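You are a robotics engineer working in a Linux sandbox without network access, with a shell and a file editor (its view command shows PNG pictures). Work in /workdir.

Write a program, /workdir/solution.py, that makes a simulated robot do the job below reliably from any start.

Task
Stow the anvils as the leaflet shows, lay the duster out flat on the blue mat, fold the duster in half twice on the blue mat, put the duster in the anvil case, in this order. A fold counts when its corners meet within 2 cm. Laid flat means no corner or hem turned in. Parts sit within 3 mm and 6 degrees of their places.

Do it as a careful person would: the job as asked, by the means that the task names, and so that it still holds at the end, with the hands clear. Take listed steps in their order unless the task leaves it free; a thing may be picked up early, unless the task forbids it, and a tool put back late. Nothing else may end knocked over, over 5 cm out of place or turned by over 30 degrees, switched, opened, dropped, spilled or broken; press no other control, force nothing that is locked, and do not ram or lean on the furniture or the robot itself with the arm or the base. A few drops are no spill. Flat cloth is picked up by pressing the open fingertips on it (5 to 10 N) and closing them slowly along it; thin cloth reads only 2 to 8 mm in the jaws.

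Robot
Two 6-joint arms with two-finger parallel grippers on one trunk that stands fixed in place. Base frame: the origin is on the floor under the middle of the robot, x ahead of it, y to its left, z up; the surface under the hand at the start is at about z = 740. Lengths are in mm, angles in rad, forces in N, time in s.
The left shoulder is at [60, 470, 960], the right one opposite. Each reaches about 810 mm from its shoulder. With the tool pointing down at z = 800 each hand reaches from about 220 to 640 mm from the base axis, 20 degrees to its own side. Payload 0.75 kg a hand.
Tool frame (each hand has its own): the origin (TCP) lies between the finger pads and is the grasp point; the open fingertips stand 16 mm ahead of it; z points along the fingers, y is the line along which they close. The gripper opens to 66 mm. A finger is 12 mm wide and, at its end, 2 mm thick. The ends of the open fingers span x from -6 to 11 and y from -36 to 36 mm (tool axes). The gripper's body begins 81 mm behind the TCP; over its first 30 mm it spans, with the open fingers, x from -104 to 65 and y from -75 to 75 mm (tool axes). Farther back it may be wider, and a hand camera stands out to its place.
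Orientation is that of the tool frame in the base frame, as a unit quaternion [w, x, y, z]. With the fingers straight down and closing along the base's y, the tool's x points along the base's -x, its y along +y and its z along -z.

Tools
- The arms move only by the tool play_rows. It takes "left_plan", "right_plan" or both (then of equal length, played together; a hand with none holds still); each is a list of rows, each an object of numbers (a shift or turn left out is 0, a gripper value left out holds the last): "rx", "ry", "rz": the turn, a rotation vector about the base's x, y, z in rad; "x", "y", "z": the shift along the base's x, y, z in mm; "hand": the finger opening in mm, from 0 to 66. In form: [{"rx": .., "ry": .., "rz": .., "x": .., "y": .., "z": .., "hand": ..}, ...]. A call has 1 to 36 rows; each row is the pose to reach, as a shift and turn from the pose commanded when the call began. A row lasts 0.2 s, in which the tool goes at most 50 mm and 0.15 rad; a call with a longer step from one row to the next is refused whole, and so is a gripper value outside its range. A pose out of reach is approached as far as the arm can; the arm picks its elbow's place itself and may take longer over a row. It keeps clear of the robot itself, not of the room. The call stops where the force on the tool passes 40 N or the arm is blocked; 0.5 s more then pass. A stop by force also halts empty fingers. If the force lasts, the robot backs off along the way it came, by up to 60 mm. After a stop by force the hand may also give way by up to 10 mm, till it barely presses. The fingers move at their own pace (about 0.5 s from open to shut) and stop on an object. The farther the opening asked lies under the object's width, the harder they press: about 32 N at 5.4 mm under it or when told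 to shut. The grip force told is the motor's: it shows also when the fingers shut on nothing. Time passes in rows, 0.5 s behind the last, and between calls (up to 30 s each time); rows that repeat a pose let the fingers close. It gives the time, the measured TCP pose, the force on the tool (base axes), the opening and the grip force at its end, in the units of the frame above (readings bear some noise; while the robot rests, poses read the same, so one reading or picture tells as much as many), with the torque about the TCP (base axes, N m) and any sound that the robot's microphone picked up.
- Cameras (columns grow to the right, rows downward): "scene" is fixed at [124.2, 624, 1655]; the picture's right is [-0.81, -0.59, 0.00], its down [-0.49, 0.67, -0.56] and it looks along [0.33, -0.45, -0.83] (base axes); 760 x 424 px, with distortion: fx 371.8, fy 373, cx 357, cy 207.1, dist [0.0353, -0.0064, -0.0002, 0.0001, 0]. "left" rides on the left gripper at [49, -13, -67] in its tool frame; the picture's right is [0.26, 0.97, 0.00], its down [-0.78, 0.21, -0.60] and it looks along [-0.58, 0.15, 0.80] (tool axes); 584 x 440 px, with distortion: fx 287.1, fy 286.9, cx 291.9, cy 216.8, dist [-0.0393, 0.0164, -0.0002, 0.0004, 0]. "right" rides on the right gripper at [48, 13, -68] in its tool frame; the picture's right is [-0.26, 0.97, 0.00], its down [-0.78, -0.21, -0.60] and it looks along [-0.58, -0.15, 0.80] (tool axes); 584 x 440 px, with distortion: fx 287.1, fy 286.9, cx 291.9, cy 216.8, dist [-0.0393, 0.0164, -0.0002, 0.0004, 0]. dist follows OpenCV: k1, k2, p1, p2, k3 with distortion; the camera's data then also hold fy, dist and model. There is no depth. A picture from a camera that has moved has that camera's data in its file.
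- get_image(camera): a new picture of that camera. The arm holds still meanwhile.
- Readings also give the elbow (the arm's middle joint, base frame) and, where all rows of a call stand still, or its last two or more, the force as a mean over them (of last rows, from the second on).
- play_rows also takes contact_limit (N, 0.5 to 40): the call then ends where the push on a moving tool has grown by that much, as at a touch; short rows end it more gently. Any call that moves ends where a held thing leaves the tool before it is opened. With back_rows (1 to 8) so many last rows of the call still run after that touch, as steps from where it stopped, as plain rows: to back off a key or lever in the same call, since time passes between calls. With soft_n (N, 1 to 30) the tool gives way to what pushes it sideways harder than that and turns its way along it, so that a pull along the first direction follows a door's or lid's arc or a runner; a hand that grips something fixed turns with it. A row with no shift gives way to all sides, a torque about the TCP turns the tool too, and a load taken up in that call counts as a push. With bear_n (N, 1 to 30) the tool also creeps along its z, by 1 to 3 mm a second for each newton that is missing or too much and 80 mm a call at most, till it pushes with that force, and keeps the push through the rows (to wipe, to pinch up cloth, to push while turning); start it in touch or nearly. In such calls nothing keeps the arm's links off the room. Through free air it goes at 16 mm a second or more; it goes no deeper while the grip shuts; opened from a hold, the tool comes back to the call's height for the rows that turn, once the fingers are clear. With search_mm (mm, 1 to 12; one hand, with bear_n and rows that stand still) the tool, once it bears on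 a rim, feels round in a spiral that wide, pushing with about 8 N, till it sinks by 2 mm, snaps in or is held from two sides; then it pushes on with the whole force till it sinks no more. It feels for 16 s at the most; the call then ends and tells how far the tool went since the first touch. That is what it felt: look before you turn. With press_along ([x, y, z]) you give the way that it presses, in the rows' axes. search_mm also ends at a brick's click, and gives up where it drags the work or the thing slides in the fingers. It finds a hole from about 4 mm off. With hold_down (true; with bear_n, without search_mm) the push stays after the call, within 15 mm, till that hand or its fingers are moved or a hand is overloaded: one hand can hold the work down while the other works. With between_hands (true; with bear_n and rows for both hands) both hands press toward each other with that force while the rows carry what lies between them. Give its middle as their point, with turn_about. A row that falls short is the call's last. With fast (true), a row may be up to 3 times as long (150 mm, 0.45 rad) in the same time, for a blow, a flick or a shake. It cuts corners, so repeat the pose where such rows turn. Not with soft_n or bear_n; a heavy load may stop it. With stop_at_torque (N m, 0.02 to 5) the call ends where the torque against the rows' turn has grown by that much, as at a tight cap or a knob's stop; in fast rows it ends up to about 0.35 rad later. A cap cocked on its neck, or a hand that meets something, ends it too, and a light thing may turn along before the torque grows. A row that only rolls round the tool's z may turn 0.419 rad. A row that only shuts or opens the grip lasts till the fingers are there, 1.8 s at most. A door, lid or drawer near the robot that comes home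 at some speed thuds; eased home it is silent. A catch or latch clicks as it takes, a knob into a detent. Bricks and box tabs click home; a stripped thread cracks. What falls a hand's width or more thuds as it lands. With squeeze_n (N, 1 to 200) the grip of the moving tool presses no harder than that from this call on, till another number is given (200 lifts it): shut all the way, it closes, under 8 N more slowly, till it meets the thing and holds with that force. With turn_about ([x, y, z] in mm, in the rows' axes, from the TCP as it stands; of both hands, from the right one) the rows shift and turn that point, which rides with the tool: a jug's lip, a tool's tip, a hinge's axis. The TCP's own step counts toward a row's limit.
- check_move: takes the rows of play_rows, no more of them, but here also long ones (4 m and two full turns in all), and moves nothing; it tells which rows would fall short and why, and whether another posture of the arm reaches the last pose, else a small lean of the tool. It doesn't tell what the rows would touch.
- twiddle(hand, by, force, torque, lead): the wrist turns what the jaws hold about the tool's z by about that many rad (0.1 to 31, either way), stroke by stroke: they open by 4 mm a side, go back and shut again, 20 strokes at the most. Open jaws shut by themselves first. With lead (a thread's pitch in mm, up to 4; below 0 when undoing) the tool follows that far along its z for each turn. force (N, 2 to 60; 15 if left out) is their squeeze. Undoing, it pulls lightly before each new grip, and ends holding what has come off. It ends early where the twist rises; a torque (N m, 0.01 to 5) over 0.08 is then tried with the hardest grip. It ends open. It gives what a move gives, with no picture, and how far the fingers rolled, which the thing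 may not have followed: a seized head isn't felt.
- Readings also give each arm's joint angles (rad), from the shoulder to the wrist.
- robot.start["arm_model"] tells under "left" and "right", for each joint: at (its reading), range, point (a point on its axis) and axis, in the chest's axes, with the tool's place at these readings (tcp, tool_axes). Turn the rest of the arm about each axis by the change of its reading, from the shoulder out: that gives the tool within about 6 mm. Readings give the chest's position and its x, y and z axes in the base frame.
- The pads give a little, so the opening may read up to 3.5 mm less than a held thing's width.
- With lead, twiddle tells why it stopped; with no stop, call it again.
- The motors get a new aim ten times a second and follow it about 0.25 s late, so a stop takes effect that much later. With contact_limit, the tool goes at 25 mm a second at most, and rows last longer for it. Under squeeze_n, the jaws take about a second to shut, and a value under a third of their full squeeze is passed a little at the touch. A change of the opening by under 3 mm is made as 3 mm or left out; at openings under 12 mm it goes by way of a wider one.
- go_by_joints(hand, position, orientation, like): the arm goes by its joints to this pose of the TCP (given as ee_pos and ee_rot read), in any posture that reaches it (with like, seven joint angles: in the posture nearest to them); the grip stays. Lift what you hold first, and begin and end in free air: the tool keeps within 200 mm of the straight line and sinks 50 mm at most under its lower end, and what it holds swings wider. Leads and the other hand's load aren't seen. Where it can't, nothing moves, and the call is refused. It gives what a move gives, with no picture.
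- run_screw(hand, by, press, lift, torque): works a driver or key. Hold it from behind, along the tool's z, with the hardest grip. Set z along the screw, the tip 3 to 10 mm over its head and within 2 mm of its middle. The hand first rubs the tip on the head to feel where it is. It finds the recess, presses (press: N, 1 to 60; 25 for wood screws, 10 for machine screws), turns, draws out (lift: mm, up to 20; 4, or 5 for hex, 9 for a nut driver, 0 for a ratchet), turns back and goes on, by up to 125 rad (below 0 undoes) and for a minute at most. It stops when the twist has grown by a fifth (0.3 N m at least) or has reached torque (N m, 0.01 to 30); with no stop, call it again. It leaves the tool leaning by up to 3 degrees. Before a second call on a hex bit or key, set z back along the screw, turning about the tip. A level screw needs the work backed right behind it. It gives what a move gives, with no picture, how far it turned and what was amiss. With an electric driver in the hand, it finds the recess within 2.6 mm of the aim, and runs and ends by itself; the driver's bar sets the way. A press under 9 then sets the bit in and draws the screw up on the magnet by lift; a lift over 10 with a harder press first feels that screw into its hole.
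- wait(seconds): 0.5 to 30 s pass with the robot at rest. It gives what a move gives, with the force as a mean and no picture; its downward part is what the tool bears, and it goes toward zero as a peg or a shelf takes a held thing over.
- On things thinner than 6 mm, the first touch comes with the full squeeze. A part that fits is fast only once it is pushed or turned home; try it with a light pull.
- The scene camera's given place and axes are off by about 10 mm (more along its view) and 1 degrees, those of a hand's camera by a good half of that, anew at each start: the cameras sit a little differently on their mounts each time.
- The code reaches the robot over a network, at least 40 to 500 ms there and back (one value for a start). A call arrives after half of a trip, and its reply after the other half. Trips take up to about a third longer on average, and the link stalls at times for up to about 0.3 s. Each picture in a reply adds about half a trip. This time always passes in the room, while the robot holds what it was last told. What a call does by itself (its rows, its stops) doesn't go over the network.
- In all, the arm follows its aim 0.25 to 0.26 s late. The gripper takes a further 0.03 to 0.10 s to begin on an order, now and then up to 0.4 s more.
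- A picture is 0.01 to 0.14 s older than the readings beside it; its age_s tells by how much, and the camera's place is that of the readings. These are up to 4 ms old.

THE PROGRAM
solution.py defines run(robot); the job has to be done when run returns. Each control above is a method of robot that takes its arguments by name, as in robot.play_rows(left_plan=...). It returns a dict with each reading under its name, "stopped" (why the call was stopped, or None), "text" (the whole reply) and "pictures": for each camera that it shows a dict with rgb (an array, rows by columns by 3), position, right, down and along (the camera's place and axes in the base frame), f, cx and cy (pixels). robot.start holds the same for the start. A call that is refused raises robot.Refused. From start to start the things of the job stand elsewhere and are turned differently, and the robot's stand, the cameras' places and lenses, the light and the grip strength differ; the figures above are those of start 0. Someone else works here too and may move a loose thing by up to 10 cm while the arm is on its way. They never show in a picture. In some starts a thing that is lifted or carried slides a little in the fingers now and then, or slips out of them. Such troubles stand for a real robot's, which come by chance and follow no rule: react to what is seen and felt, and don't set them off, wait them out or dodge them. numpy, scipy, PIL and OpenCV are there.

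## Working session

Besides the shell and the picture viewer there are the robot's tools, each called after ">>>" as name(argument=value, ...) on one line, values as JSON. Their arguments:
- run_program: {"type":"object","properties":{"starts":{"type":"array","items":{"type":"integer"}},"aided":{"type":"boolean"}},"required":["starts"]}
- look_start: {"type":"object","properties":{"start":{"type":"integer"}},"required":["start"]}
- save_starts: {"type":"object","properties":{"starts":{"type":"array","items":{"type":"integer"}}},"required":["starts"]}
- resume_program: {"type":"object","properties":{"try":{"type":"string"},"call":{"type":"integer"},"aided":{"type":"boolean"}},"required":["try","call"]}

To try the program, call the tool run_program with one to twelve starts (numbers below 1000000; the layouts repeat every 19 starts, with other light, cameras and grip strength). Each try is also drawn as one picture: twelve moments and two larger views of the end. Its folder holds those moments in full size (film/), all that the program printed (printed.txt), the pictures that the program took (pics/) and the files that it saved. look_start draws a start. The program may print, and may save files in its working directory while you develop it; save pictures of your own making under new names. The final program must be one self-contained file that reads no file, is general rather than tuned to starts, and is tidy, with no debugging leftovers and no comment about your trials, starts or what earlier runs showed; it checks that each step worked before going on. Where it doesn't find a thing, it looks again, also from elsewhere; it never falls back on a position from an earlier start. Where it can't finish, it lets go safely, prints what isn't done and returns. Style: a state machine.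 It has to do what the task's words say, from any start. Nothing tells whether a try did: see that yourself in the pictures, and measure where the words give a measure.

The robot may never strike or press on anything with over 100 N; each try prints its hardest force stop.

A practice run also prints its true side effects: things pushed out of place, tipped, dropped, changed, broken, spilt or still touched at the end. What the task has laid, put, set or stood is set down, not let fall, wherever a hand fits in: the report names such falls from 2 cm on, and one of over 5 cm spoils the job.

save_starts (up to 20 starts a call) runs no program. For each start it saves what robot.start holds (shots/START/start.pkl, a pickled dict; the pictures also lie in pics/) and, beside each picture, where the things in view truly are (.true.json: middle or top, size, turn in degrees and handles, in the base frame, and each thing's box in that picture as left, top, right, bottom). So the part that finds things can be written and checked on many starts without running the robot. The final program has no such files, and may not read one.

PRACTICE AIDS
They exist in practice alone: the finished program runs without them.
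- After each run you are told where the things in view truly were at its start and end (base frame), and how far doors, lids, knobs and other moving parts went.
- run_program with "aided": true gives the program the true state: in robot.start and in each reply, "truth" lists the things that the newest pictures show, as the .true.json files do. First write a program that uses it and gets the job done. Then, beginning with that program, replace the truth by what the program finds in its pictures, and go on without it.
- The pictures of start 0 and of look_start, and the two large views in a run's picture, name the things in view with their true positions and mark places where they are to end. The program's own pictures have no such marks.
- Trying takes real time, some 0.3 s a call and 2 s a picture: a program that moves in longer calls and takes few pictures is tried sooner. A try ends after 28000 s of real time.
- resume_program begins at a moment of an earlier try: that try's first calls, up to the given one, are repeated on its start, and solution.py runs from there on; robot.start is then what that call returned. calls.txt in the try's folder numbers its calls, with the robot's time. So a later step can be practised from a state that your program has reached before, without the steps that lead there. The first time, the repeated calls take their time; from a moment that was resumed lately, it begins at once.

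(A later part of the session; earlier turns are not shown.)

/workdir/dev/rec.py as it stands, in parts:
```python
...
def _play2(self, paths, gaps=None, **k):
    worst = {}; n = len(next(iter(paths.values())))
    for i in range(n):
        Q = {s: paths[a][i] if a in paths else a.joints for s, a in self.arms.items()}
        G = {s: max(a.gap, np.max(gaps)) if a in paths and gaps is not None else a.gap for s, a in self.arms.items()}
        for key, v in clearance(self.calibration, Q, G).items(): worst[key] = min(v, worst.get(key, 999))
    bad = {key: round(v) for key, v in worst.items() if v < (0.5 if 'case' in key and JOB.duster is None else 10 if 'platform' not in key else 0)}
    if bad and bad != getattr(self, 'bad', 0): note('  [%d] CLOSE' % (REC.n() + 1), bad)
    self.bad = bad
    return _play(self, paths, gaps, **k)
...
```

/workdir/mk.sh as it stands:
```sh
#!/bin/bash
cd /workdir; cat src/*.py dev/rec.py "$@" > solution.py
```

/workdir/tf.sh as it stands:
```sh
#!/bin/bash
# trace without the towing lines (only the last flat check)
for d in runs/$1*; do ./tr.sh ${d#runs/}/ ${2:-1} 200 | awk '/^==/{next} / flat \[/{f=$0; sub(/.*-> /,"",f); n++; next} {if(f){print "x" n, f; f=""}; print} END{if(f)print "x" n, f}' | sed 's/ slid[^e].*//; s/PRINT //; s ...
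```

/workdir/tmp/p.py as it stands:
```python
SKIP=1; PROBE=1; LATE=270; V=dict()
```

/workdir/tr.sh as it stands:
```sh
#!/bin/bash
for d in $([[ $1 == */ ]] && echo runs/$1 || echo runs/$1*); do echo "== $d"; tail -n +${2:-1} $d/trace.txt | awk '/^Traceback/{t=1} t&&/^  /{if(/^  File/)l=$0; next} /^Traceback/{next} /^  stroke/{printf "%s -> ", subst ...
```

>>> run_program(starts=[38,39,40,41,42,43,46,47,48,51,52,55], aided=true)

```text
start 38: the program ran to its end; ended at 3 s after 4 calls; force stops 0; side effects: none; picture: runs/064_start38/film.png
truly, at the start (base frame, mm): flat anvil middle [344.0, 333.0, 760.0], turned -102.0 degrees; vee anvil middle [315.0, 491.0, 763.0], turned 25.0 degrees; ball anvil middle [454.0, 552.0, 765.0], turned -93.0 degrees; spot anvil middle [284.0, 243.0, 767.0], turned -85.0 degrees; duster middle [484.0, -240.0, 741.0], its own corners [[300.0, -336.0, 741.0], [569.0, -420.0, 742.0], [658.0, -151.0, 743.0], [390.0, -67.0, 743.0]], 100% lying open; blue mat top [485.0, 25.0, 742.0], turned -90.0 degrees; anvil case top [488.0, 345.0, 748.0], turned -90.0 degrees; anvil case middle [525.0, 345.0, 760.0], turned -90.0 degrees
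truly, at the end (base frame, mm): flat anvil middle [344.0, 333.0, 760.0], turned -102.0 degrees; vee anvil middle [315.0, 491.0, 763.0], turned 25.0 degrees; ball anvil middle [454.0, 552.0, 765.0], turned -93.0 degrees; spot anvil middle [284.0, 243.0, 767.0], turned -85.0 degrees; duster middle [484.0, -240.0, 741.0], its own corners [[300.0, -336.0, 741.0], [569.0, -420.0, 742.0], [658.0, -151.0, 743.0], [390.0, -67.0, 743.0]], 100% lying open; blue mat top [485.0, 25.0, 742.0], turned -90.0 degrees; anvil case top [488.0, 345.0, 748.0], turned -90.0 degrees; anvil case middle [525.0, 345.0, 760.0], turned -90.0 degrees
 'Job' object has no attribute 'duster'

start 39: the program ran to its end; ended at 3 s after 4 calls; force stops 0; side effects: none; picture: runs/064_start39/film.png
truly, at the start (base frame, mm): flat anvil middle [389.0, 484.0, 760.0], turned -168.0 degrees; vee anvil middle [293.0, 381.0, 763.0], turned -87.0 degrees; ball anvil middle [297.0, 320.0, 765.0], turned -93.0 degrees; spot anvil middle [302.0, 258.0, 767.0], turned 33.0 degrees; duster middle [490.0, -374.0, 734.0], its own corners [[356.0, -469.0, 668.0], [636.0, -470.0, 688.0], [619.0, -232.0, 741.0], [338.0, -255.0, 741.0]], 86% lying open; blue mat top [485.0, -25.0, 742.0], turned -90.0 degrees; anvil case top [488.0, 295.0, 748.0], turned -90.0 degrees; anvil case middle [525.0, 295.0, 760.0], turned -90.0 degrees
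truly, at the end (base frame, mm): flat anvil middle [389.0, 484.0, 760.0], turned -168.0 degrees; vee anvil middle [293.0, 381.0, 763.0], turned -87.0 degrees; ball anvil middle [297.0, 320.0, 765.0], turned -93.0 degrees; spot anvil middle [302.0, 258.0, 767.0], turned 33.0 degrees; duster middle [490.0, -374.0, 734.0], its own corners [[356.0, -469.0, 668.0], [636.0, -470.0, 688.0], [619.0, -232.0, 741.0], [338.0, -255.0, 741.0]], 86% lying open; blue mat top [485.0, -25.0, 742.0], turned -90.0 degrees; anvil case top [488.0, 295.0, 748.0], turned -90.0 degrees; anvil case middle [525.0, 295.0, 760.0], turned -90.0 degrees
 'Job' object has no attribute 'duster'

start 40: the program ran to its end; ended at 4 s after 4 calls; force stops 0; side effects: none; picture: runs/064_start40/film.png
truly, at the start (base frame, mm): flat anvil middle [375.0, 476.0, 760.0], turned 47.0 degrees; vee anvil middle [310.0, 388.0, 763.0], turned 111.0 degrees; ball anvil middle [336.0, 327.0, 765.0], turned -102.0 degrees; spot anvil middle [309.0, 252.0, 767.0], turned 49.0 degrees; duster middle [557.0, -354.0, 739.0], its own corners [[395.0, -478.0, 727.0], [673.0, -474.0, 687.0], [713.0, -237.0, 741.0], [434.0, -202.0, 743.0]], 98% lying open; blue mat top [485.0, -25.0, 742.0], turned -90.0 degrees; anvil case top [488.0, 295.0, 748.0], turned -90.0 degrees; anvil case middle [525.0, 295.0, 760.0], turned -90.0 degrees
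truly, at the end (base frame, mm): flat anvil middle [375.0, 476.0, 760.0], turned 47.0 degrees; vee anvil middle [310.0, 388.0, 763.0], turned 111.0 degrees; ball anvil middle [336.0, 327.0, 765.0], turned -102.0 degrees; spot anvil middle [309.0, 252.0, 767.0], turned 49.0 degrees; duster middle [557.0, -354.0, 739.0], its own corners [[395.0, -478.0, 727.0], [673.0, -474.0, 687.0], [713.0, -237.0, 741.0], [434.0, -202.0, 743.0]], 98% lying open; blue mat top [485.0, -25.0, 742.0], turned -90.0 degrees; anvil case top [488.0, 295.0, 748.0], turned -90.0 degrees; anvil case middle [525.0, 295.0, 760.0], turned -90.0 degrees
 'Job' object has no attribute 'duster'

start 41: the program ran to its end; ended at 8 s after 8 calls; force stops 0; side effects: none; picture: runs/064_start41/film.png
truly, at the start (base frame, mm): flat anvil middle [303.0, 350.0, 760.0], turned -96.0 degrees; vee anvil middle [337.0, 555.0, 763.0], turned -157.0 degrees; ball anvil middle [510.0, 568.0, 765.0], turned 74.0 degrees; spot anvil middle [321.0, 433.0, 767.0], turned -15.0 degrees; duster middle [546.0, -207.0, 741.0], its own corners [[472.0, -396.0, 723.0], [729.0, -286.0, 742.0], [618.0, -25.0, 743.0], [361.0, -139.0, 741.0]], 100% lying open; blue mat top [485.0, 75.0, 742.0], turned -90.0 degrees; anvil case top [488.0, 395.0, 748.0], turned -90.0 degrees; anvil case middle [525.0, 395.0, 760.0], turned -90.0 degrees
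truly, at the end (base frame, mm): flat anvil middle [303.0, 350.0, 760.0], turned -96.0 degrees; vee anvil middle [337.0, 555.0, 763.0], turned -157.0 degrees; ball anvil middle [510.0, 568.0, 765.0], turned 74.0 degrees; spot anvil middle [321.0, 433.0, 767.0], turned -15.0 degrees; duster middle [546.0, -207.0, 741.0], its own corners [[472.0, -396.0, 723.0], [729.0, -286.0, 742.0], [618.0, -25.0, 743.0], [361.0, -139.0, 741.0]], 100% lying open; blue mat top [485.0, 75.0, 742.0], turned -90.0 degrees; anvil case top [488.0, 395.0, 748.0], turned -90.0 degrees; anvil case middle [525.0, 395.0, 760.0], turned -90.0 degrees
 'Job' object has no attribute 'duster'

start 42: the program ran to its end; ended at 3 s after 4 calls; force stops 0; side effects: none; picture: runs/064_start42/film.png
truly, at the start (base frame, mm): flat anvil middle [436.0, 460.0, 760.0], turned 37.0 degrees; vee anvil middle [289.0, 445.0, 763.0], turned -110.0 degrees; ball anvil middle [347.0, 379.0, 765.0], turned 53.0 degrees; spot anvil middle [327.0, 255.0, 767.0], turned 136.0 degrees; duster middle [493.0, -366.0, 736.0], its own corners [[322.0, -475.0, 722.0], [598.0, -470.0, 666.0], [658.0, -262.0, 741.0], [381.0, -207.0, 744.0]], 92% lying open; blue mat top [485.0, -25.0, 742.0], turned -90.0 degrees; anvil case top [488.0, 295.0, 748.0], turned -90.0 degrees; anvil case middle [525.0, 295.0, 760.0], turned -90.0 degrees
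truly, at the end (base frame, mm): flat anvil middle [436.0, 460.0, 760.0], turned 37.0 degrees; vee anvil middle [289.0, 445.0, 763.0], turned -110.0 degrees; ball anvil middle [347.0, 379.0, 765.0], turned 53.0 degrees; spot anvil middle [327.0, 255.0, 767.0], turned 136.0 degrees; duster middle [493.0, -366.0, 736.0], its own corners [[322.0, -475.0, 722.0], [598.0, -470.0, 666.0], [658.0, -262.0, 741.0], [381.0, -207.0, 744.0]], 92% lying open; blue mat top [485.0, -25.0, 742.0], turned -90.0 degrees; anvil case top [488.0, 295.0, 748.0], turned -90.0 degrees; anvil case middle [525.0, 295.0, 760.0], turned -90.0 degrees
 'Job' object has no attribute 'duster'

start 43: the program ran to its end; ended at 3 s after 4 calls; force stops 0; side effects: none; picture: runs/064_start43/film.png
truly, at the start (base frame, mm): flat anvil middle [332.0, 170.0, 760.0], turned -62.0 degrees; vee anvil middle [402.0, 379.0, 763.0], turned 86.0 degrees; ball anvil middle [464.0, 398.0, 765.0], turned 91.0 degrees; spot anvil middle [292.0, 108.0, 767.0], turned -96.0 degrees; duster middle [427.0, -396.0, 741.0], its own corners [[284.0, -545.0, 741.0], [565.0, -540.0, 742.0], [565.0, -256.0, 743.0], [284.0, -261.0, 743.0]], 100% lying open; blue mat top [485.0, -125.0, 742.0], turned -90.0 degrees; anvil case top [488.0, 195.0, 748.0], turned -90.0 degrees; anvil case middle [525.0, 195.0, 760.0], turned -90.0 degrees
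truly, at the end (base frame, mm): flat anvil middle [332.0, 170.0, 760.0], turned -62.0 degrees; vee anvil middle [402.0, 379.0, 763.0], turned 86.0 degrees; ball anvil middle [464.0, 398.0, 765.0], turned 91.0 degrees; spot anvil middle [292.0, 108.0, 767.0], turned -96.0 degrees; duster middle [427.0, -396.0, 741.0], its own corners [[284.0, -545.0, 741.0], [565.0, -540.0, 742.0], [565.0, -256.0, 743.0], [284.0, -261.0, 743.0]], 100% lying open; blue mat top [485.0, -125.0, 742.0], turned -90.0 degrees; anvil case top [488.0, 195.0, 748.0], turned -90.0 degrees; anvil case middle [525.0, 195.0, 760.0], turned -90.0 degrees
 'Job' object has no attribute 'duster'

start 46: the program ran to its end; ended at 5 s after 4 calls; force stops 0; side effects: none; picture: runs/064_start46/film.png
truly, at the start (base frame, mm): flat anvil middle [300.0, 152.0, 760.0], turned -82.0 degrees; vee anvil middle [372.0, 379.0, 763.0], turned -30.0 degrees; ball anvil middle [335.0, 251.0, 765.0], turned 136.0 degrees; spot anvil middle [295.0, 94.0, 767.0], turned 74.0 degrees; duster middle [537.0, -457.0, 738.0], its own corners [[441.0, -576.0, 667.0], [709.0, -558.0, 742.0], [630.0, -286.0, 743.0], [361.0, -370.0, 741.0]], 96% lying open; blue mat top [485.0, -125.0, 742.0], turned -90.0 degrees; anvil case top [488.0, 195.0, 748.0], turned -90.0 degrees; anvil case middle [525.0, 195.0, 760.0], turned -90.0 degrees
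truly, at the end (base frame, mm): flat anvil middle [300.0, 152.0, 760.0], turned -82.0 degrees; vee anvil middle [372.0, 379.0, 763.0], turned -30.0 degrees; ball anvil middle [335.0, 251.0, 765.0], turned 136.0 degrees; spot anvil middle [295.0, 94.0, 767.0], turned 74.0 degrees; duster middle [537.0, -457.0, 738.0], its own corners [[441.0, -576.0, 667.0], [709.0, -558.0, 742.0], [630.0, -286.0, 743.0], [361.0, -370.0, 741.0]], 96% lying open; blue mat top [485.0, -125.0, 742.0], turned -90.0 degrees; anvil case top [488.0, 195.0, 748.0], turned -90.0 degrees; anvil case middle [525.0, 195.0, 760.0], turned -90.0 degrees
 'Job' object has no attribute 'duster'

start 47: the program ran to its end; ended at 4 s after 4 calls; force stops 0; side effects: none; picture: runs/064_start47/film.png
truly, at the start (base frame, mm): flat anvil middle [342.0, 278.0, 760.0], turned -99.0 degrees; vee anvil middle [309.0, 383.0, 763.0], turned 5.0 degrees; ball anvil middle [470.0, 454.0, 765.0], turned 21.0 degrees; spot anvil middle [347.0, 214.0, 767.0], turned -99.0 degrees; duster middle [445.0, -344.0, 740.0], its own corners [[287.0, -476.0, 734.0], [566.0, -481.0, 705.0], [598.0, -221.0, 744.0], [317.0, -195.0, 743.0]], 100% lying open; blue mat top [485.0, -25.0, 742.0], turned -90.0 degrees; anvil case top [488.0, 295.0, 748.0], turned -90.0 degrees; anvil case middle [525.0, 295.0, 760.0], turned -90.0 degrees
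truly, at the end (base frame, mm): flat anvil middle [342.0, 278.0, 760.0], turned -99.0 degrees; vee anvil middle [309.0, 383.0, 763.0], turned 5.0 degrees; ball anvil middle [470.0, 454.0, 765.0], turned 21.0 degrees; spot anvil middle [347.0, 214.0, 767.0], turned -99.0 degrees; duster middle [445.0, -344.0, 740.0], its own corners [[287.0, -476.0, 734.0], [566.0, -481.0, 705.0], [598.0, -221.0, 744.0], [317.0, -195.0, 743.0]], 100% lying open; blue mat top [485.0, -25.0, 742.0], turned -90.0 degrees; anvil case top [488.0, 295.0, 748.0], turned -90.0 degrees; anvil case middle [525.0, 295.0, 760.0], turned -90.0 degrees
 'Job' object has no attribute 'duster'

start 48: the program ran to its end; ended at 4 s after 4 calls; force stops 0; side effects: none; picture: runs/064_start48/film.png
truly, at the start (base frame, mm): flat anvil middle [314.0, 291.0, 760.0], turned 90.0 degrees; vee anvil middle [487.0, 513.0, 763.0], turned -97.0 degrees; ball anvil middle [331.0, 349.0, 765.0], turned -163.0 degrees; spot anvil middle [402.0, 443.0, 767.0], turned 95.0 degrees; duster middle [520.0, -276.0, 741.0], its own corners [[395.0, -440.0, 741.0], [674.0, -403.0, 742.0], [641.0, -121.0, 743.0], [362.0, -158.0, 743.0]], 100% lying open; blue mat top [485.0, -25.0, 742.0], turned -90.0 degrees; anvil case top [488.0, 295.0, 748.0], turned -90.0 degrees; anvil case middle [525.0, 295.0, 760.0], turned -90.0 degrees
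truly, at the end (base frame, mm): flat anvil middle [314.0, 291.0, 760.0], turned 90.0 degrees; vee anvil middle [487.0, 513.0, 763.0], turned -97.0 degrees; ball anvil middle [331.0, 349.0, 765.0], turned -163.0 degrees; spot anvil middle [402.0, 443.0, 767.0], turned 95.0 degrees; duster middle [520.0, -276.0, 741.0], its own corners [[395.0, -440.0, 741.0], [674.0, -403.0, 742.0], [641.0, -121.0, 743.0], [362.0, -158.0, 743.0]], 100% lying open; blue mat top [485.0, -25.0, 742.0], turned -90.0 degrees; anvil case top [488.0, 295.0, 748.0], turned -90.0 degrees; anvil case middle [525.0, 295.0, 760.0], turned -90.0 degrees
 'Job' object has no attribute 'duster'

start 51: the program ran to its end; ended at 4 s after 4 calls; force stops 0; side effects: none; picture: runs/064_start51/film.png
truly, at the start (base frame, mm): flat anvil middle [312.0, 223.0, 760.0], turned -93.0 degrees; vee anvil middle [311.0, 330.0, 763.0], turned 54.0 degrees; ball anvil middle [324.0, 406.0, 765.0], turned -50.0 degrees; spot anvil middle [292.0, 152.0, 767.0], turned -79.0 degrees; duster middle [540.0, -428.0, 734.0], its own corners [[354.0, -520.0, 733.0], [618.0, -519.0, 637.0], [718.0, -352.0, 741.0], [452.0, -257.0, 745.0]], 88% lying open; blue mat top [485.0, -75.0, 742.0], turned -90.0 degrees; anvil case top [488.0, 245.0, 748.0], turned -90.0 degrees; anvil case middle [525.0, 245.0, 760.0], turned -90.0 degrees
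truly, at the end (base frame, mm): flat anvil middle [312.0, 223.0, 760.0], turned -93.0 degrees; vee anvil middle [311.0, 330.0, 763.0], turned 54.0 degrees; ball anvil middle [324.0, 406.0, 765.0], turned -50.0 degrees; spot anvil middle [292.0, 152.0, 767.0], turned -79.0 degrees; duster middle [540.0, -428.0, 734.0], its own corners [[354.0, -520.0, 733.0], [618.0, -519.0, 637.0], [718.0, -352.0, 741.0], [452.0, -257.0, 745.0]], 88% lying open; blue mat top [485.0, -75.0, 742.0], turned -90.0 degrees; anvil case top [488.0, 245.0, 748.0], turned -90.0 degrees; anvil case middle [525.0, 245.0, 760.0], turned -90.0 degrees
 'Job' object has no attribute 'duster'

start 52: the program ran to its end; ended at 4 s after 4 calls; force stops 0; side effects: none; picture: runs/064_start52/film.png
truly, at the start (base frame, mm): flat anvil middle [290.0, 165.0, 760.0], turned -98.0 degrees; vee anvil middle [392.0, 418.0, 763.0], turned 86.0 degrees; ball anvil middle [300.0, 245.0, 765.0], turned -101.0 degrees; spot anvil middle [346.0, 164.0, 767.0], turned -105.0 degrees; duster middle [553.0, -424.0, 740.0], its own corners [[365.0, -511.0, 741.0], [629.0, -587.0, 703.0], [732.0, -344.0, 741.0], [468.0, -247.0, 743.0]], 100% lying open; blue mat top [485.0, -125.0, 742.0], turned -90.0 degrees; anvil case top [488.0, 195.0, 748.0], turned -90.0 degrees; anvil case middle [525.0, 195.0, 760.0], turned -90.0 degrees
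truly, at the end (base frame, mm): flat anvil middle [290.0, 165.0, 760.0], turned -98.0 degrees; vee anvil middle [392.0, 418.0, 763.0], turned 86.0 degrees; ball anvil middle [300.0, 245.0, 765.0], turned -101.0 degrees; spot anvil middle [346.0, 164.0, 767.0], turned -105.0 degrees; duster middle [553.0, -424.0, 740.0], its own corners [[365.0, -511.0, 741.0], [629.0, -587.0, 703.0], [732.0, -344.0, 741.0], [468.0, -247.0, 743.0]], 100% lying open; blue mat top [485.0, -125.0, 742.0], turned -90.0 degrees; anvil case top [488.0, 195.0, 748.0], turned -90.0 degrees; anvil case middle [525.0, 195.0, 760.0], turned -90.0 degrees
 'Job' object has no attribute 'duster'

start 55: the program ran to its end; ended at 3 s after 4 calls; force stops 0; side effects: none; picture: runs/064_start55/film.png
truly, at the start (base frame, mm): flat anvil middle [306.0, 268.0, 760.0], turned -108.0 degrees; vee anvil middle [317.0, 395.0, 763.0], turned 34.0 degrees; ball anvil middle [460.0, 500.0, 765.0], turned -53.0 degrees; spot anvil middle [298.0, 195.0, 767.0], turned 86.0 degrees; duster middle [495.0, -379.0, 733.0], its own corners [[318.0, -471.0, 713.0], [591.0, -468.0, 644.0], [664.0, -286.0, 741.0], [390.0, -219.0, 744.0]], 86% lying open; blue mat top [485.0, -25.0, 742.0], turned -90.0 degrees; anvil case top [488.0, 295.0, 748.0], turned -90.0 degrees; anvil case middle [525.0, 295.0, 760.0], turned -90.0 degrees
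truly, at the end (base frame, mm): flat anvil middle [306.0, 268.0, 760.0], turned -108.0 degrees; vee anvil middle [317.0, 395.0, 763.0], turned 34.0 degrees; ball anvil middle [460.0, 500.0, 765.0], turned -53.0 degrees; spot anvil middle [298.0, 195.0, 767.0], turned 86.0 degrees; duster middle [495.0, -379.0, 733.0], its own corners [[318.0, -471.0, 713.0], [591.0, -468.0, 644.0], [664.0, -286.0, 741.0], [390.0, -219.0, 744.0]], 86% lying open; blue mat top [485.0, -25.0, 742.0], turned -90.0 degrees; anvil case top [488.0, 295.0, 748.0], turned -90.0 degrees; anvil case middle [525.0, 295.0, 760.0], turned -90.0 degrees
 'Job' object has no attribute 'duster'
```

```bash
cd /workdir; ./tf.sh 064 1 130
```

```text
layout 0
 File "solution.py",line 2192,in _play2
AttributeError: 'Job' object has no attribute 'duster'

layout 1
 File "solution.py",line 2192,in _play2
AttributeError: 'Job' object has no attribute 'duster'

layout 2
 File "solution.py",line 2192,in _play2
AttributeError: 'Job' object has no attribute 'duster'

layout 3
 File "solution.py",line 2192,in _play2
AttributeError: 'Job' object has no attribute 'duster'

layout 4
 File "solution.py",line 2192,in _play2
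AttributeError: 'Job' object has no attribute 'duster'

layout 5
 File "solution.py",line 2192,in _play2
AttributeError: 'Job' object has no attribute 'duster'

layout 8
 File "solution.py",line 2192,in _play2
AttributeError: 'Job' object has no attribute 'duster'

layout 9
 File "solution.py",line 2192,in _play2
AttributeError: 'Job' object has no attribute 'duster'

layout 10
 File "solution.py",line 2192,in _play2
AttributeError: 'Job' object has no attribute 'duster'

layout 13
 File "solution.py",line 2192,in _play2
AttributeError: 'Job' object has no attribute 'duster'

layout 14
 File "solution.py",line 2192,in _play2
AttributeError: 'Job' object has no attribute 'duster'

layout 17
 File "solution.py",line 2192,in _play2
AttributeError: 'Job' object has no attribute 'duster'
```

```bash
cd /workdir; grep -n "JOB.duster\|JOB.anvils\|\.duster\b" dev/*.py | cut -c1-200; sed -i 's/JOB\.duster/isinstance(JOB.part, DusterStates)/' dev/rec.py; tail -22 dev/rec.py | cut -c1-220; ./mk.sh tmp/p.py dev/full.py
```

```text
dev/rec.py:67:    bad = {key: round(v) for key, v in worst.items() if v < (0.5 if 'case' in key and JOB.duster is None else 10 if 'platform' not in key else 0)}
def boxdist(P, lo, hi): return length(np.maximum(0, np.maximum(np.array(lo) - P, P - np.array(hi))))
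def clearance(cal, Q, gaps):
    from scipy.spatial.distance import cdist
    B = {s: body(a, Q[s], gaps[s]) for s, a in cal.arms.items()}
    out = {'arms': (cdist(B['left'][0], B['right'][0]) - B['left'][1][:, None] - B['right'][1]).min()}
    for s, (P, r) in B.items():
        out[s + ' platform'] = (boxdist(P, (-300, -700, 0), (200, 700, 830)) - r).min(); O = to_own(cal.case, P)
        out[s + ' case'] = min((boxdist(O, lo, hi) - r).min() for lo, hi in (((-138, -104, 0), (-130, 104, 776)), ((-138, -104, 0), (138, -96, 776)), ((-138, 96, 0), (138, 104, 776)), ((58, -104, 0), (138, 104, 780))))
        out[s + ' leaflet'] = (705 + 0.3 * (P[:, 2] - 740) - P[:, 0] - r).min()
    return out
_play = Rig.play
def _play2(self, paths, gaps=None, **k):
    worst = {}; n = len(next(iter(paths.values())))
    for i in range(n):
        Q = {s: paths[a][i] if a in paths else a.joints for s, a in self.arms.items()}
        G = {s: max(a.gap, np.max(gaps)) if a in paths and gaps is not None else a.gap for s, a in self.arms.items()}
        for key, v in clearance(self.calibration, Q, G).items(): worst[key] = min(v, worst.get(key, 999))
    bad = {key: round(v) for key, v in worst.items() if v < (0.5 if 'case' in key and isinstance(JOB.part, DusterStates) is None else 10 if 'platform' not in key else 0)}
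    if bad and bad != getattr(self, 'bad', 0): note('  [%d] CLOSE' % (REC.n() + 1), bad)
    self.bad = bad
    return _play(self, paths, gaps, **k)
Rig.play = _play2
```

```bash
cd /workdir; sed -i 's/isinstance(JOB.part, DusterStates) is None else 10/not isinstance(JOB.part, DusterStates) else 6/' dev/rec.py; ./mk.sh tmp/p.py dev/full.py
```

```text
(no output)
```

>>> run_program(starts=[38,39,40,41,42,43,46,47,48,51,52,55], aided=true)

```text
start 38: the program ran to its end; ended at 286 s after 163 calls; force stops 0; side effects: none; picture: runs/065_start38/film.png
truly, at the start (base frame, mm): flat anvil middle [344.0, 333.0, 760.0], turned -102.0 degrees; vee anvil middle [315.0, 491.0, 763.0], turned 25.0 degrees; ball anvil middle [454.0, 552.0, 765.0], turned -93.0 degrees; spot anvil middle [284.0, 243.0, 767.0], turned -85.0 degrees; duster middle [484.0, -240.0, 741.0], its own corners [[300.0, -336.0, 741.0], [569.0, -420.0, 742.0], [658.0, -151.0, 743.0], [390.0, -67.0, 743.0]], 100% lying open; blue mat top [485.0, 25.0, 742.0], turned -90.0 degrees; anvil case top [488.0, 345.0, 748.0], turned -90.0 degrees; anvil case middle [525.0, 345.0, 760.0], turned -90.0 degrees
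truly, at the end (base frame, mm): flat anvil middle [344.0, 333.0, 760.0], turned -102.0 degrees; vee anvil middle [315.0, 491.0, 763.0], turned 25.0 degrees; ball anvil middle [454.0, 552.0, 765.0], turned -93.0 degrees; spot anvil middle [284.0, 243.0, 767.0], turned -85.0 degrees; duster middle [483.0, 344.0, 754.0], its own corners [[552.0, 411.0, 756.0], [532.0, 412.0, 749.0], [536.0, 414.0, 751.0], [553.0, 407.0, 749.0]], 26% lying open; anvil case top [488.0, 345.0, 748.0], turned -90.0 degrees; anvil case middle [525.0, 345.0, 760.0], turned -90.0 degrees

start 39: the program ran to its end; ended at 288 s after 155 calls; force stops 0; side effects: none; picture: runs/065_start39/film.png
truly, at the start (base frame, mm): flat anvil middle [389.0, 484.0, 760.0], turned -168.0 degrees; vee anvil middle [293.0, 381.0, 763.0], turned -87.0 degrees; ball anvil middle [297.0, 320.0, 765.0], turned -93.0 degrees; spot anvil middle [302.0, 258.0, 767.0], turned 33.0 degrees; duster middle [490.0, -374.0, 734.0], its own corners [[356.0, -469.0, 668.0], [636.0, -470.0, 688.0], [619.0, -232.0, 741.0], [338.0, -255.0, 741.0]], 86% lying open; blue mat top [485.0, -25.0, 742.0], turned -90.0 degrees; anvil case top [488.0, 295.0, 748.0], turned -90.0 degrees; anvil case middle [525.0, 295.0, 760.0], turned -90.0 degrees
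truly, at the end (base frame, mm): flat anvil middle [389.0, 484.0, 760.0], turned -168.0 degrees; vee anvil middle [293.0, 381.0, 763.0], turned -87.0 degrees; ball anvil middle [297.0, 320.0, 765.0], turned -93.0 degrees; spot anvil middle [302.0, 258.0, 767.0], turned 33.0 degrees; duster middle [416.0, -54.0, 743.0], its own corners [[264.0, -192.0, 741.0], [544.0, -206.0, 744.0], [560.0, 76.0, 743.0], [295.0, 77.0, 743.0]], 100% lying open; blue mat top [485.0, -25.0, 742.0], turned -90.0 degrees; anvil case top [488.0, 295.0, 748.0], turned -90.0 degrees; anvil case middle [525.0, 295.0, 760.0], turned -90.0 degrees

start 40: the program ran to its end; ended at 348 s after 170 calls; force stops 0; side effects: none; picture: runs/065_start40/film.png
truly, at the start (base frame, mm): flat anvil middle [375.0, 476.0, 760.0], turned 47.0 degrees; vee anvil middle [310.0, 388.0, 763.0], turned 111.0 degrees; ball anvil middle [336.0, 327.0, 765.0], turned -102.0 degrees; spot anvil middle [309.0, 252.0, 767.0], turned 49.0 degrees; duster middle [557.0, -354.0, 739.0], its own corners [[395.0, -478.0, 727.0], [673.0, -474.0, 687.0], [713.0, -237.0, 741.0], [434.0, -202.0, 743.0]], 98% lying open; blue mat top [485.0, -25.0, 742.0], turned -90.0 degrees; anvil case top [488.0, 295.0, 748.0], turned -90.0 degrees; anvil case middle [525.0, 295.0, 760.0], turned -90.0 degrees
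truly, at the end (base frame, mm): flat anvil middle [375.0, 476.0, 760.0], turned 47.0 degrees; vee anvil middle [310.0, 388.0, 763.0], turned 111.0 degrees; ball anvil middle [336.0, 327.0, 765.0], turned -102.0 degrees; spot anvil middle [309.0, 252.0, 767.0], turned 49.0 degrees; duster middle [488.0, 296.0, 754.0], its own corners [[552.0, 369.0, 754.0], [555.0, 343.0, 749.0], [557.0, 361.0, 749.0], [556.0, 361.0, 752.0]], 26% lying open; blue mat top [485.0, -25.0, 742.0], turned -90.0 degrees; anvil case top [488.0, 295.0, 748.0], turned -90.0 degrees; anvil case middle [525.0, 295.0, 760.0], turned -90.0 degrees

start 41: the program ran to its end; ended at 259 s after 149 calls; force stops 0; side effects: none; picture: runs/065_start41/film.png
truly, at the start (base frame, mm): flat anvil middle [303.0, 350.0, 760.0], turned -96.0 degrees; vee anvil middle [337.0, 555.0, 763.0], turned -157.0 degrees; ball anvil middle [510.0, 568.0, 765.0], turned 74.0 degrees; spot anvil middle [321.0, 433.0, 767.0], turned -15.0 degrees; duster middle [546.0, -207.0, 741.0], its own corners [[472.0, -396.0, 723.0], [729.0, -286.0, 742.0], [618.0, -25.0, 743.0], [361.0, -139.0, 741.0]], 100% lying open; blue mat top [485.0, 75.0, 742.0], turned -90.0 degrees; anvil case top [488.0, 395.0, 748.0], turned -90.0 degrees; anvil case middle [525.0, 395.0, 760.0], turned -90.0 degrees
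truly, at the end (base frame, mm): flat anvil middle [303.0, 350.0, 760.0], turned -96.0 degrees; vee anvil middle [337.0, 555.0, 763.0], turned -157.0 degrees; ball anvil middle [510.0, 568.0, 765.0], turned 74.0 degrees; spot anvil middle [321.0, 433.0, 767.0], turned -15.0 degrees; duster middle [491.0, 389.0, 756.0], its own corners [[544.0, 472.0, 757.0], [524.0, 464.0, 749.0], [533.0, 469.0, 749.0], [545.0, 468.0, 749.0]], 24% lying open; blue mat top [485.0, 75.0, 742.0], turned -90.0 degrees; anvil case top [488.0, 395.0, 748.0], turned -90.0 degrees; anvil case middle [525.0, 395.0, 760.0], turned -90.0 degrees; leaflet middle [821.0, 306.0, 873.0], turned -88.0 degrees
~~~^^^^^^^^^^^^^^^^^^^^^^
StopIteration

start 42: the program ran to its end; ended at 407 s after 239 calls; force stops 0; side effects: none; picture: runs/065_start42/film.png
truly, at the start (base frame, mm): flat anvil middle [436.0, 460.0, 760.0], turned 37.0 degrees; vee anvil middle [289.0, 445.0, 763.0], turned -110.0 degrees; ball anvil middle [347.0, 379.0, 765.0], turned 53.0 degrees; spot anvil middle [327.0, 255.0, 767.0], turned 136.0 degrees; duster middle [493.0, -366.0, 736.0], its own corners [[322.0, -475.0, 722.0], [598.0, -470.0, 666.0], [658.0, -262.0, 741.0], [381.0, -207.0, 744.0]], 92% lying open; blue mat top [485.0, -25.0, 742.0], turned -90.0 degrees; anvil case top [488.0, 295.0, 748.0], turned -90.0 degrees; anvil case middle [525.0, 295.0, 760.0], turned -90.0 degrees
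truly, at the end (base frame, mm): flat anvil middle [436.0, 460.0, 760.0], turned 37.0 degrees; vee anvil middle [289.0, 445.0, 763.0], turned -110.0 degrees; ball anvil middle [347.0, 379.0, 765.0], turned 53.0 degrees; spot anvil middle [327.0, 255.0, 767.0], turned 136.0 degrees; duster middle [471.0, 283.0, 755.0], its own corners [[515.0, 368.0, 765.0], [576.0, 250.0, 749.0], [515.0, 362.0, 749.0], [508.0, 361.0, 758.0]], 27% lying open; blue mat top [485.0, -25.0, 742.0], turned -90.0 degrees; anvil case top [488.0, 295.0, 748.0], turned -90.0 degrees; anvil case middle [525.0, 295.0, 760.0], turned -90.0 degrees; leaflet middle [816.0, 62.0, 873.0], turned -91.0 degrees
~~~^^^^^^^^^^^^^^^^^^^^^^
StopIteration

start 43: the program ran to its end; ended at 319 s after 176 calls; force stops 0; side effects: none; picture: runs/065_start43/film.png
truly, at the start (base frame, mm): flat anvil middle [332.0, 170.0, 760.0], turned -62.0 degrees; vee anvil middle [402.0, 379.0, 763.0], turned 86.0 degrees; ball anvil middle [464.0, 398.0, 765.0], turned 91.0 degrees; spot anvil middle [292.0, 108.0, 767.0], turned -96.0 degrees; duster middle [427.0, -396.0, 741.0], its own corners [[284.0, -545.0, 741.0], [565.0, -540.0, 742.0], [565.0, -256.0, 743.0], [284.0, -261.0, 743.0]], 100% lying open; blue mat top [485.0, -125.0, 742.0], turned -90.0 degrees; anvil case top [488.0, 195.0, 748.0], turned -90.0 degrees; anvil case middle [525.0, 195.0, 760.0], turned -90.0 degrees
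truly, at the end (base frame, mm): flat anvil middle [332.0, 170.0, 760.0], turned -62.0 degrees; vee anvil middle [402.0, 379.0, 763.0], turned 86.0 degrees; ball anvil middle [464.0, 398.0, 765.0], turned 91.0 degrees; spot anvil middle [292.0, 108.0, 767.0], turned -96.0 degrees; duster middle [501.0, 168.0, 766.0], its own corners [[493.0, 248.0, 749.0], [552.0, 79.0, 762.0], [528.0, 224.0, 751.0], [527.0, 225.0, 749.0]], 22% lying open; blue mat top [485.0, -125.0, 742.0], turned -90.0 degrees; anvil case top [488.0, 195.0, 748.0], turned -90.0 degrees; anvil case middle [525.0, 195.0, 760.0], turned -90.0 degrees; leaflet middle [801.0, 81.0, 873.0], turned -88.0 degrees
~~~^^^^^^^^^^^^^^^^^^^^^^
StopIteration

start 46: the program ran to its end; ended at 325 s after 145 calls; force stops 0; side effects: none; picture: runs/065_start46/film.png
truly, at the start (base frame, mm): flat anvil middle [300.0, 152.0, 760.0], turned -82.0 degrees; vee anvil middle [372.0, 379.0, 763.0], turned -30.0 degrees; ball anvil middle [335.0, 251.0, 765.0], turned 136.0 degrees; spot anvil middle [295.0, 94.0, 767.0], turned 74.0 degrees; duster middle [537.0, -457.0, 738.0], its own corners [[441.0, -576.0, 667.0], [709.0, -558.0, 742.0], [630.0, -286.0, 743.0], [361.0, -370.0, 741.0]], 96% lying open; blue mat top [485.0, -125.0, 742.0], turned -90.0 degrees; anvil case top [488.0, 195.0, 748.0], turned -90.0 degrees; anvil case middle [525.0, 195.0, 760.0], turned -90.0 degrees
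truly, at the end (base frame, mm): flat anvil middle [300.0, 152.0, 760.0], turned -82.0 degrees; vee anvil middle [372.0, 379.0, 763.0], turned -30.0 degrees; ball anvil middle [335.0, 251.0, 765.0], turned 136.0 degrees; spot anvil middle [295.0, 94.0, 767.0], turned 74.0 degrees; duster middle [518.0, -91.0, 747.0], its own corners [[579.0, -21.0, 757.0], [575.0, -22.0, 743.0], [583.0, -25.0, 743.0], [573.0, -20.0, 746.0]], 26% lying open; blue mat top [485.0, -125.0, 742.0], turned -90.0 degrees; anvil case top [488.0, 195.0, 748.0], turned -90.0 degrees; anvil case middle [525.0, 195.0, 760.0], turned -90.0 degrees; leaflet middle [884.0, -18.0, 873.0], turned -103.0 degrees
~~~^^^^^^^^^^^^^^^^^^^^^^
StopIteration

start 47: the program ran to its end; ended at 339 s after 169 calls; force stops 0; side effects: none; picture: runs/065_start47/film.png
truly, at the start (base frame, mm): flat anvil middle [342.0, 278.0, 760.0], turned -99.0 degrees; vee anvil middle [309.0, 383.0, 763.0], turned 5.0 degrees; ball anvil middle [470.0, 454.0, 765.0], turned 21.0 degrees; spot anvil middle [347.0, 214.0, 767.0], turned -99.0 degrees; duster middle [445.0, -344.0, 740.0], its own corners [[287.0, -476.0, 734.0], [566.0, -481.0, 705.0], [598.0, -221.0, 744.0], [317.0, -195.0, 743.0]], 100% lying open; blue mat top [485.0, -25.0, 742.0], turned -90.0 degrees; anvil case top [488.0, 295.0, 748.0], turned -90.0 degrees; anvil case middle [525.0, 295.0, 760.0], turned -90.0 degrees
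truly, at the end (base frame, mm): flat anvil middle [342.0, 278.0, 760.0], turned -99.0 degrees; vee anvil middle [309.0, 383.0, 763.0], turned 5.0 degrees; ball anvil middle [470.0, 454.0, 765.0], turned 21.0 degrees; spot anvil middle [347.0, 214.0, 767.0], turned -99.0 degrees; duster middle [480.0, 298.0, 754.0], its own corners [[557.0, 356.0, 763.0], [543.0, 358.0, 749.0], [548.0, 359.0, 749.0], [551.0, 355.0, 752.0]], 26% lying open; anvil case top [488.0, 295.0, 748.0], turned -90.0 degrees; anvil case middle [525.0, 295.0, 760.0], turned -90.0 degrees

start 48: the program ran to its end; ended at 290 s after 149 calls; force stops 0; side effects: none; picture: runs/065_start48/film.png
truly, at the start (base frame, mm): flat anvil middle [314.0, 291.0, 760.0], turned 90.0 degrees; vee anvil middle [487.0, 513.0, 763.0], turned -97.0 degrees; ball anvil middle [331.0, 349.0, 765.0], turned -163.0 degrees; spot anvil middle [402.0, 443.0, 767.0], turned 95.0 degrees; duster middle [520.0, -276.0, 741.0], its own corners [[395.0, -440.0, 741.0], [674.0, -403.0, 742.0], [641.0, -121.0, 743.0], [362.0, -158.0, 743.0]], 100% lying open; blue mat top [485.0, -25.0, 742.0], turned -90.0 degrees; anvil case top [488.0, 295.0, 748.0], turned -90.0 degrees; anvil case middle [525.0, 295.0, 760.0], turned -90.0 degrees
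truly, at the end (base frame, mm): flat anvil middle [314.0, 291.0, 760.0], turned 90.0 degrees; vee anvil middle [487.0, 513.0, 763.0], turned -97.0 degrees; ball anvil middle [331.0, 349.0, 765.0], turned -163.0 degrees; spot anvil middle [402.0, 443.0, 767.0], turned 95.0 degrees; duster middle [481.0, 298.0, 754.0], its own corners [[558.0, 355.0, 761.0], [537.0, 362.0, 749.0], [542.0, 363.0, 750.0], [550.0, 360.0, 749.0]], 26% lying open; blue mat top [485.0, -25.0, 742.0], turned -90.0 degrees; anvil case top [488.0, 295.0, 748.0], turned -90.0 degrees; anvil case middle [525.0, 295.0, 760.0], turned -90.0 degrees

start 51: the program ran to its end; ended at 311 s after 162 calls; force stops 0; side effects: none; picture: runs/065_start51/film.png
truly, at the start (base frame, mm): flat anvil middle [312.0, 223.0, 760.0], turned -93.0 degrees; vee anvil middle [311.0, 330.0, 763.0], turned 54.0 degrees; ball anvil middle [324.0, 406.0, 765.0], turned -50.0 degrees; spot anvil middle [292.0, 152.0, 767.0], turned -79.0 degrees; duster middle [540.0, -428.0, 734.0], its own corners [[354.0, -520.0, 733.0], [618.0, -519.0, 637.0], [718.0, -352.0, 741.0], [452.0, -257.0, 745.0]], 88% lying open; blue mat top [485.0, -75.0, 742.0], turned -90.0 degrees; anvil case top [488.0, 245.0, 748.0], turned -90.0 degrees; anvil case middle [525.0, 245.0, 760.0], turned -90.0 degrees
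truly, at the end (base frame, mm): flat anvil middle [312.0, 223.0, 760.0], turned -93.0 degrees; vee anvil middle [311.0, 330.0, 763.0], turned 54.0 degrees; ball anvil middle [324.0, 406.0, 765.0], turned -50.0 degrees; spot anvil middle [292.0, 152.0, 767.0], turned -79.0 degrees; duster middle [483.0, 233.0, 756.0], its own corners [[549.0, 309.0, 753.0], [580.0, 198.0, 749.0], [547.0, 287.0, 749.0], [552.0, 295.0, 750.0]], 27% lying open; blue mat top [485.0, -75.0, 742.0], turned -90.0 degrees; anvil case top [488.0, 245.0, 748.0], turned -90.0 degrees; anvil case middle [525.0, 245.0, 760.0], turned -90.0 degrees
~~~^^^^^^^^^^^^^^^^^^^^^^
StopIteration

start 52: the program ran to its end; ended at 359 s after 172 calls; force stops 0; side effects: none; picture: runs/065_start52/film.png
truly, at the start (base frame, mm): flat anvil middle [290.0, 165.0, 760.0], turned -98.0 degrees; vee anvil middle [392.0, 418.0, 763.0], turned 86.0 degrees; ball anvil middle [300.0, 245.0, 765.0], turned -101.0 degrees; spot anvil middle [346.0, 164.0, 767.0], turned -105.0 degrees; duster middle [553.0, -424.0, 740.0], its own corners [[365.0, -511.0, 741.0], [629.0, -587.0, 703.0], [732.0, -344.0, 741.0], [468.0, -247.0, 743.0]], 100% lying open; blue mat top [485.0, -125.0, 742.0], turned -90.0 degrees; anvil case top [488.0, 195.0, 748.0], turned -90.0 degrees; anvil case middle [525.0, 195.0, 760.0], turned -90.0 degrees
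truly, at the end (base frame, mm): flat anvil middle [290.0, 165.0, 760.0], turned -98.0 degrees; vee anvil middle [392.0, 418.0, 763.0], turned 86.0 degrees; ball anvil middle [300.0, 245.0, 765.0], turned -101.0 degrees; spot anvil middle [346.0, 164.0, 767.0], turned -105.0 degrees; duster middle [486.0, 141.0, 767.0], its own corners [[538.0, 259.0, 749.0], [547.0, 79.0, 771.0], [556.0, 83.0, 776.0], [536.0, 214.0, 749.0]], 26% lying open; blue mat top [485.0, -125.0, 742.0], turned -90.0 degrees; anvil case top [488.0, 195.0, 748.0], turned -90.0 degrees; anvil case middle [525.0, 195.0, 760.0], turned -90.0 degrees; leaflet middle [874.0, -93.0, 873.0], turned -85.0 degrees
~~~^^^^^^^^^^^^^^^^^^^^^^
StopIteration

start 55: the program ran to its end; ended at 275 s after 143 calls; force stops 0; side effects: none; picture: runs/065_start55/film.png
truly, at the start (base frame, mm): flat anvil middle [306.0, 268.0, 760.0], turned -108.0 degrees; vee anvil middle [317.0, 395.0, 763.0], turned 34.0 degrees; ball anvil middle [460.0, 500.0, 765.0], turned -53.0 degrees; spot anvil middle [298.0, 195.0, 767.0], turned 86.0 degrees; duster middle [495.0, -379.0, 733.0], its own corners [[318.0, -471.0, 713.0], [591.0, -468.0, 644.0], [664.0, -286.0, 741.0], [390.0, -219.0, 744.0]], 86% lying open; blue mat top [485.0, -25.0, 742.0], turned -90.0 degrees; anvil case top [488.0, 295.0, 748.0], turned -90.0 degrees; anvil case middle [525.0, 295.0, 760.0], turned -90.0 degrees
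truly, at the end (base frame, mm): flat anvil middle [306.0, 268.0, 760.0], turned -108.0 degrees; vee anvil middle [317.0, 395.0, 763.0], turned 34.0 degrees; ball anvil middle [460.0, 500.0, 765.0], turned -53.0 degrees; spot anvil middle [298.0, 195.0, 767.0], turned 86.0 degrees; duster middle [422.0, -47.0, 743.0], its own corners [[280.0, -194.0, 743.0], [557.0, -190.0, 744.0], [558.0, 92.0, 743.0], [281.0, 88.0, 741.0]], 100% lying open; blue mat top [485.0, -25.0, 742.0], turned -90.0 degrees; anvil case top [488.0, 295.0, 748.0], turned -90.0 degrees; anvil case middle [525.0, 295.0, 760.0], turned -90.0 degrees
```

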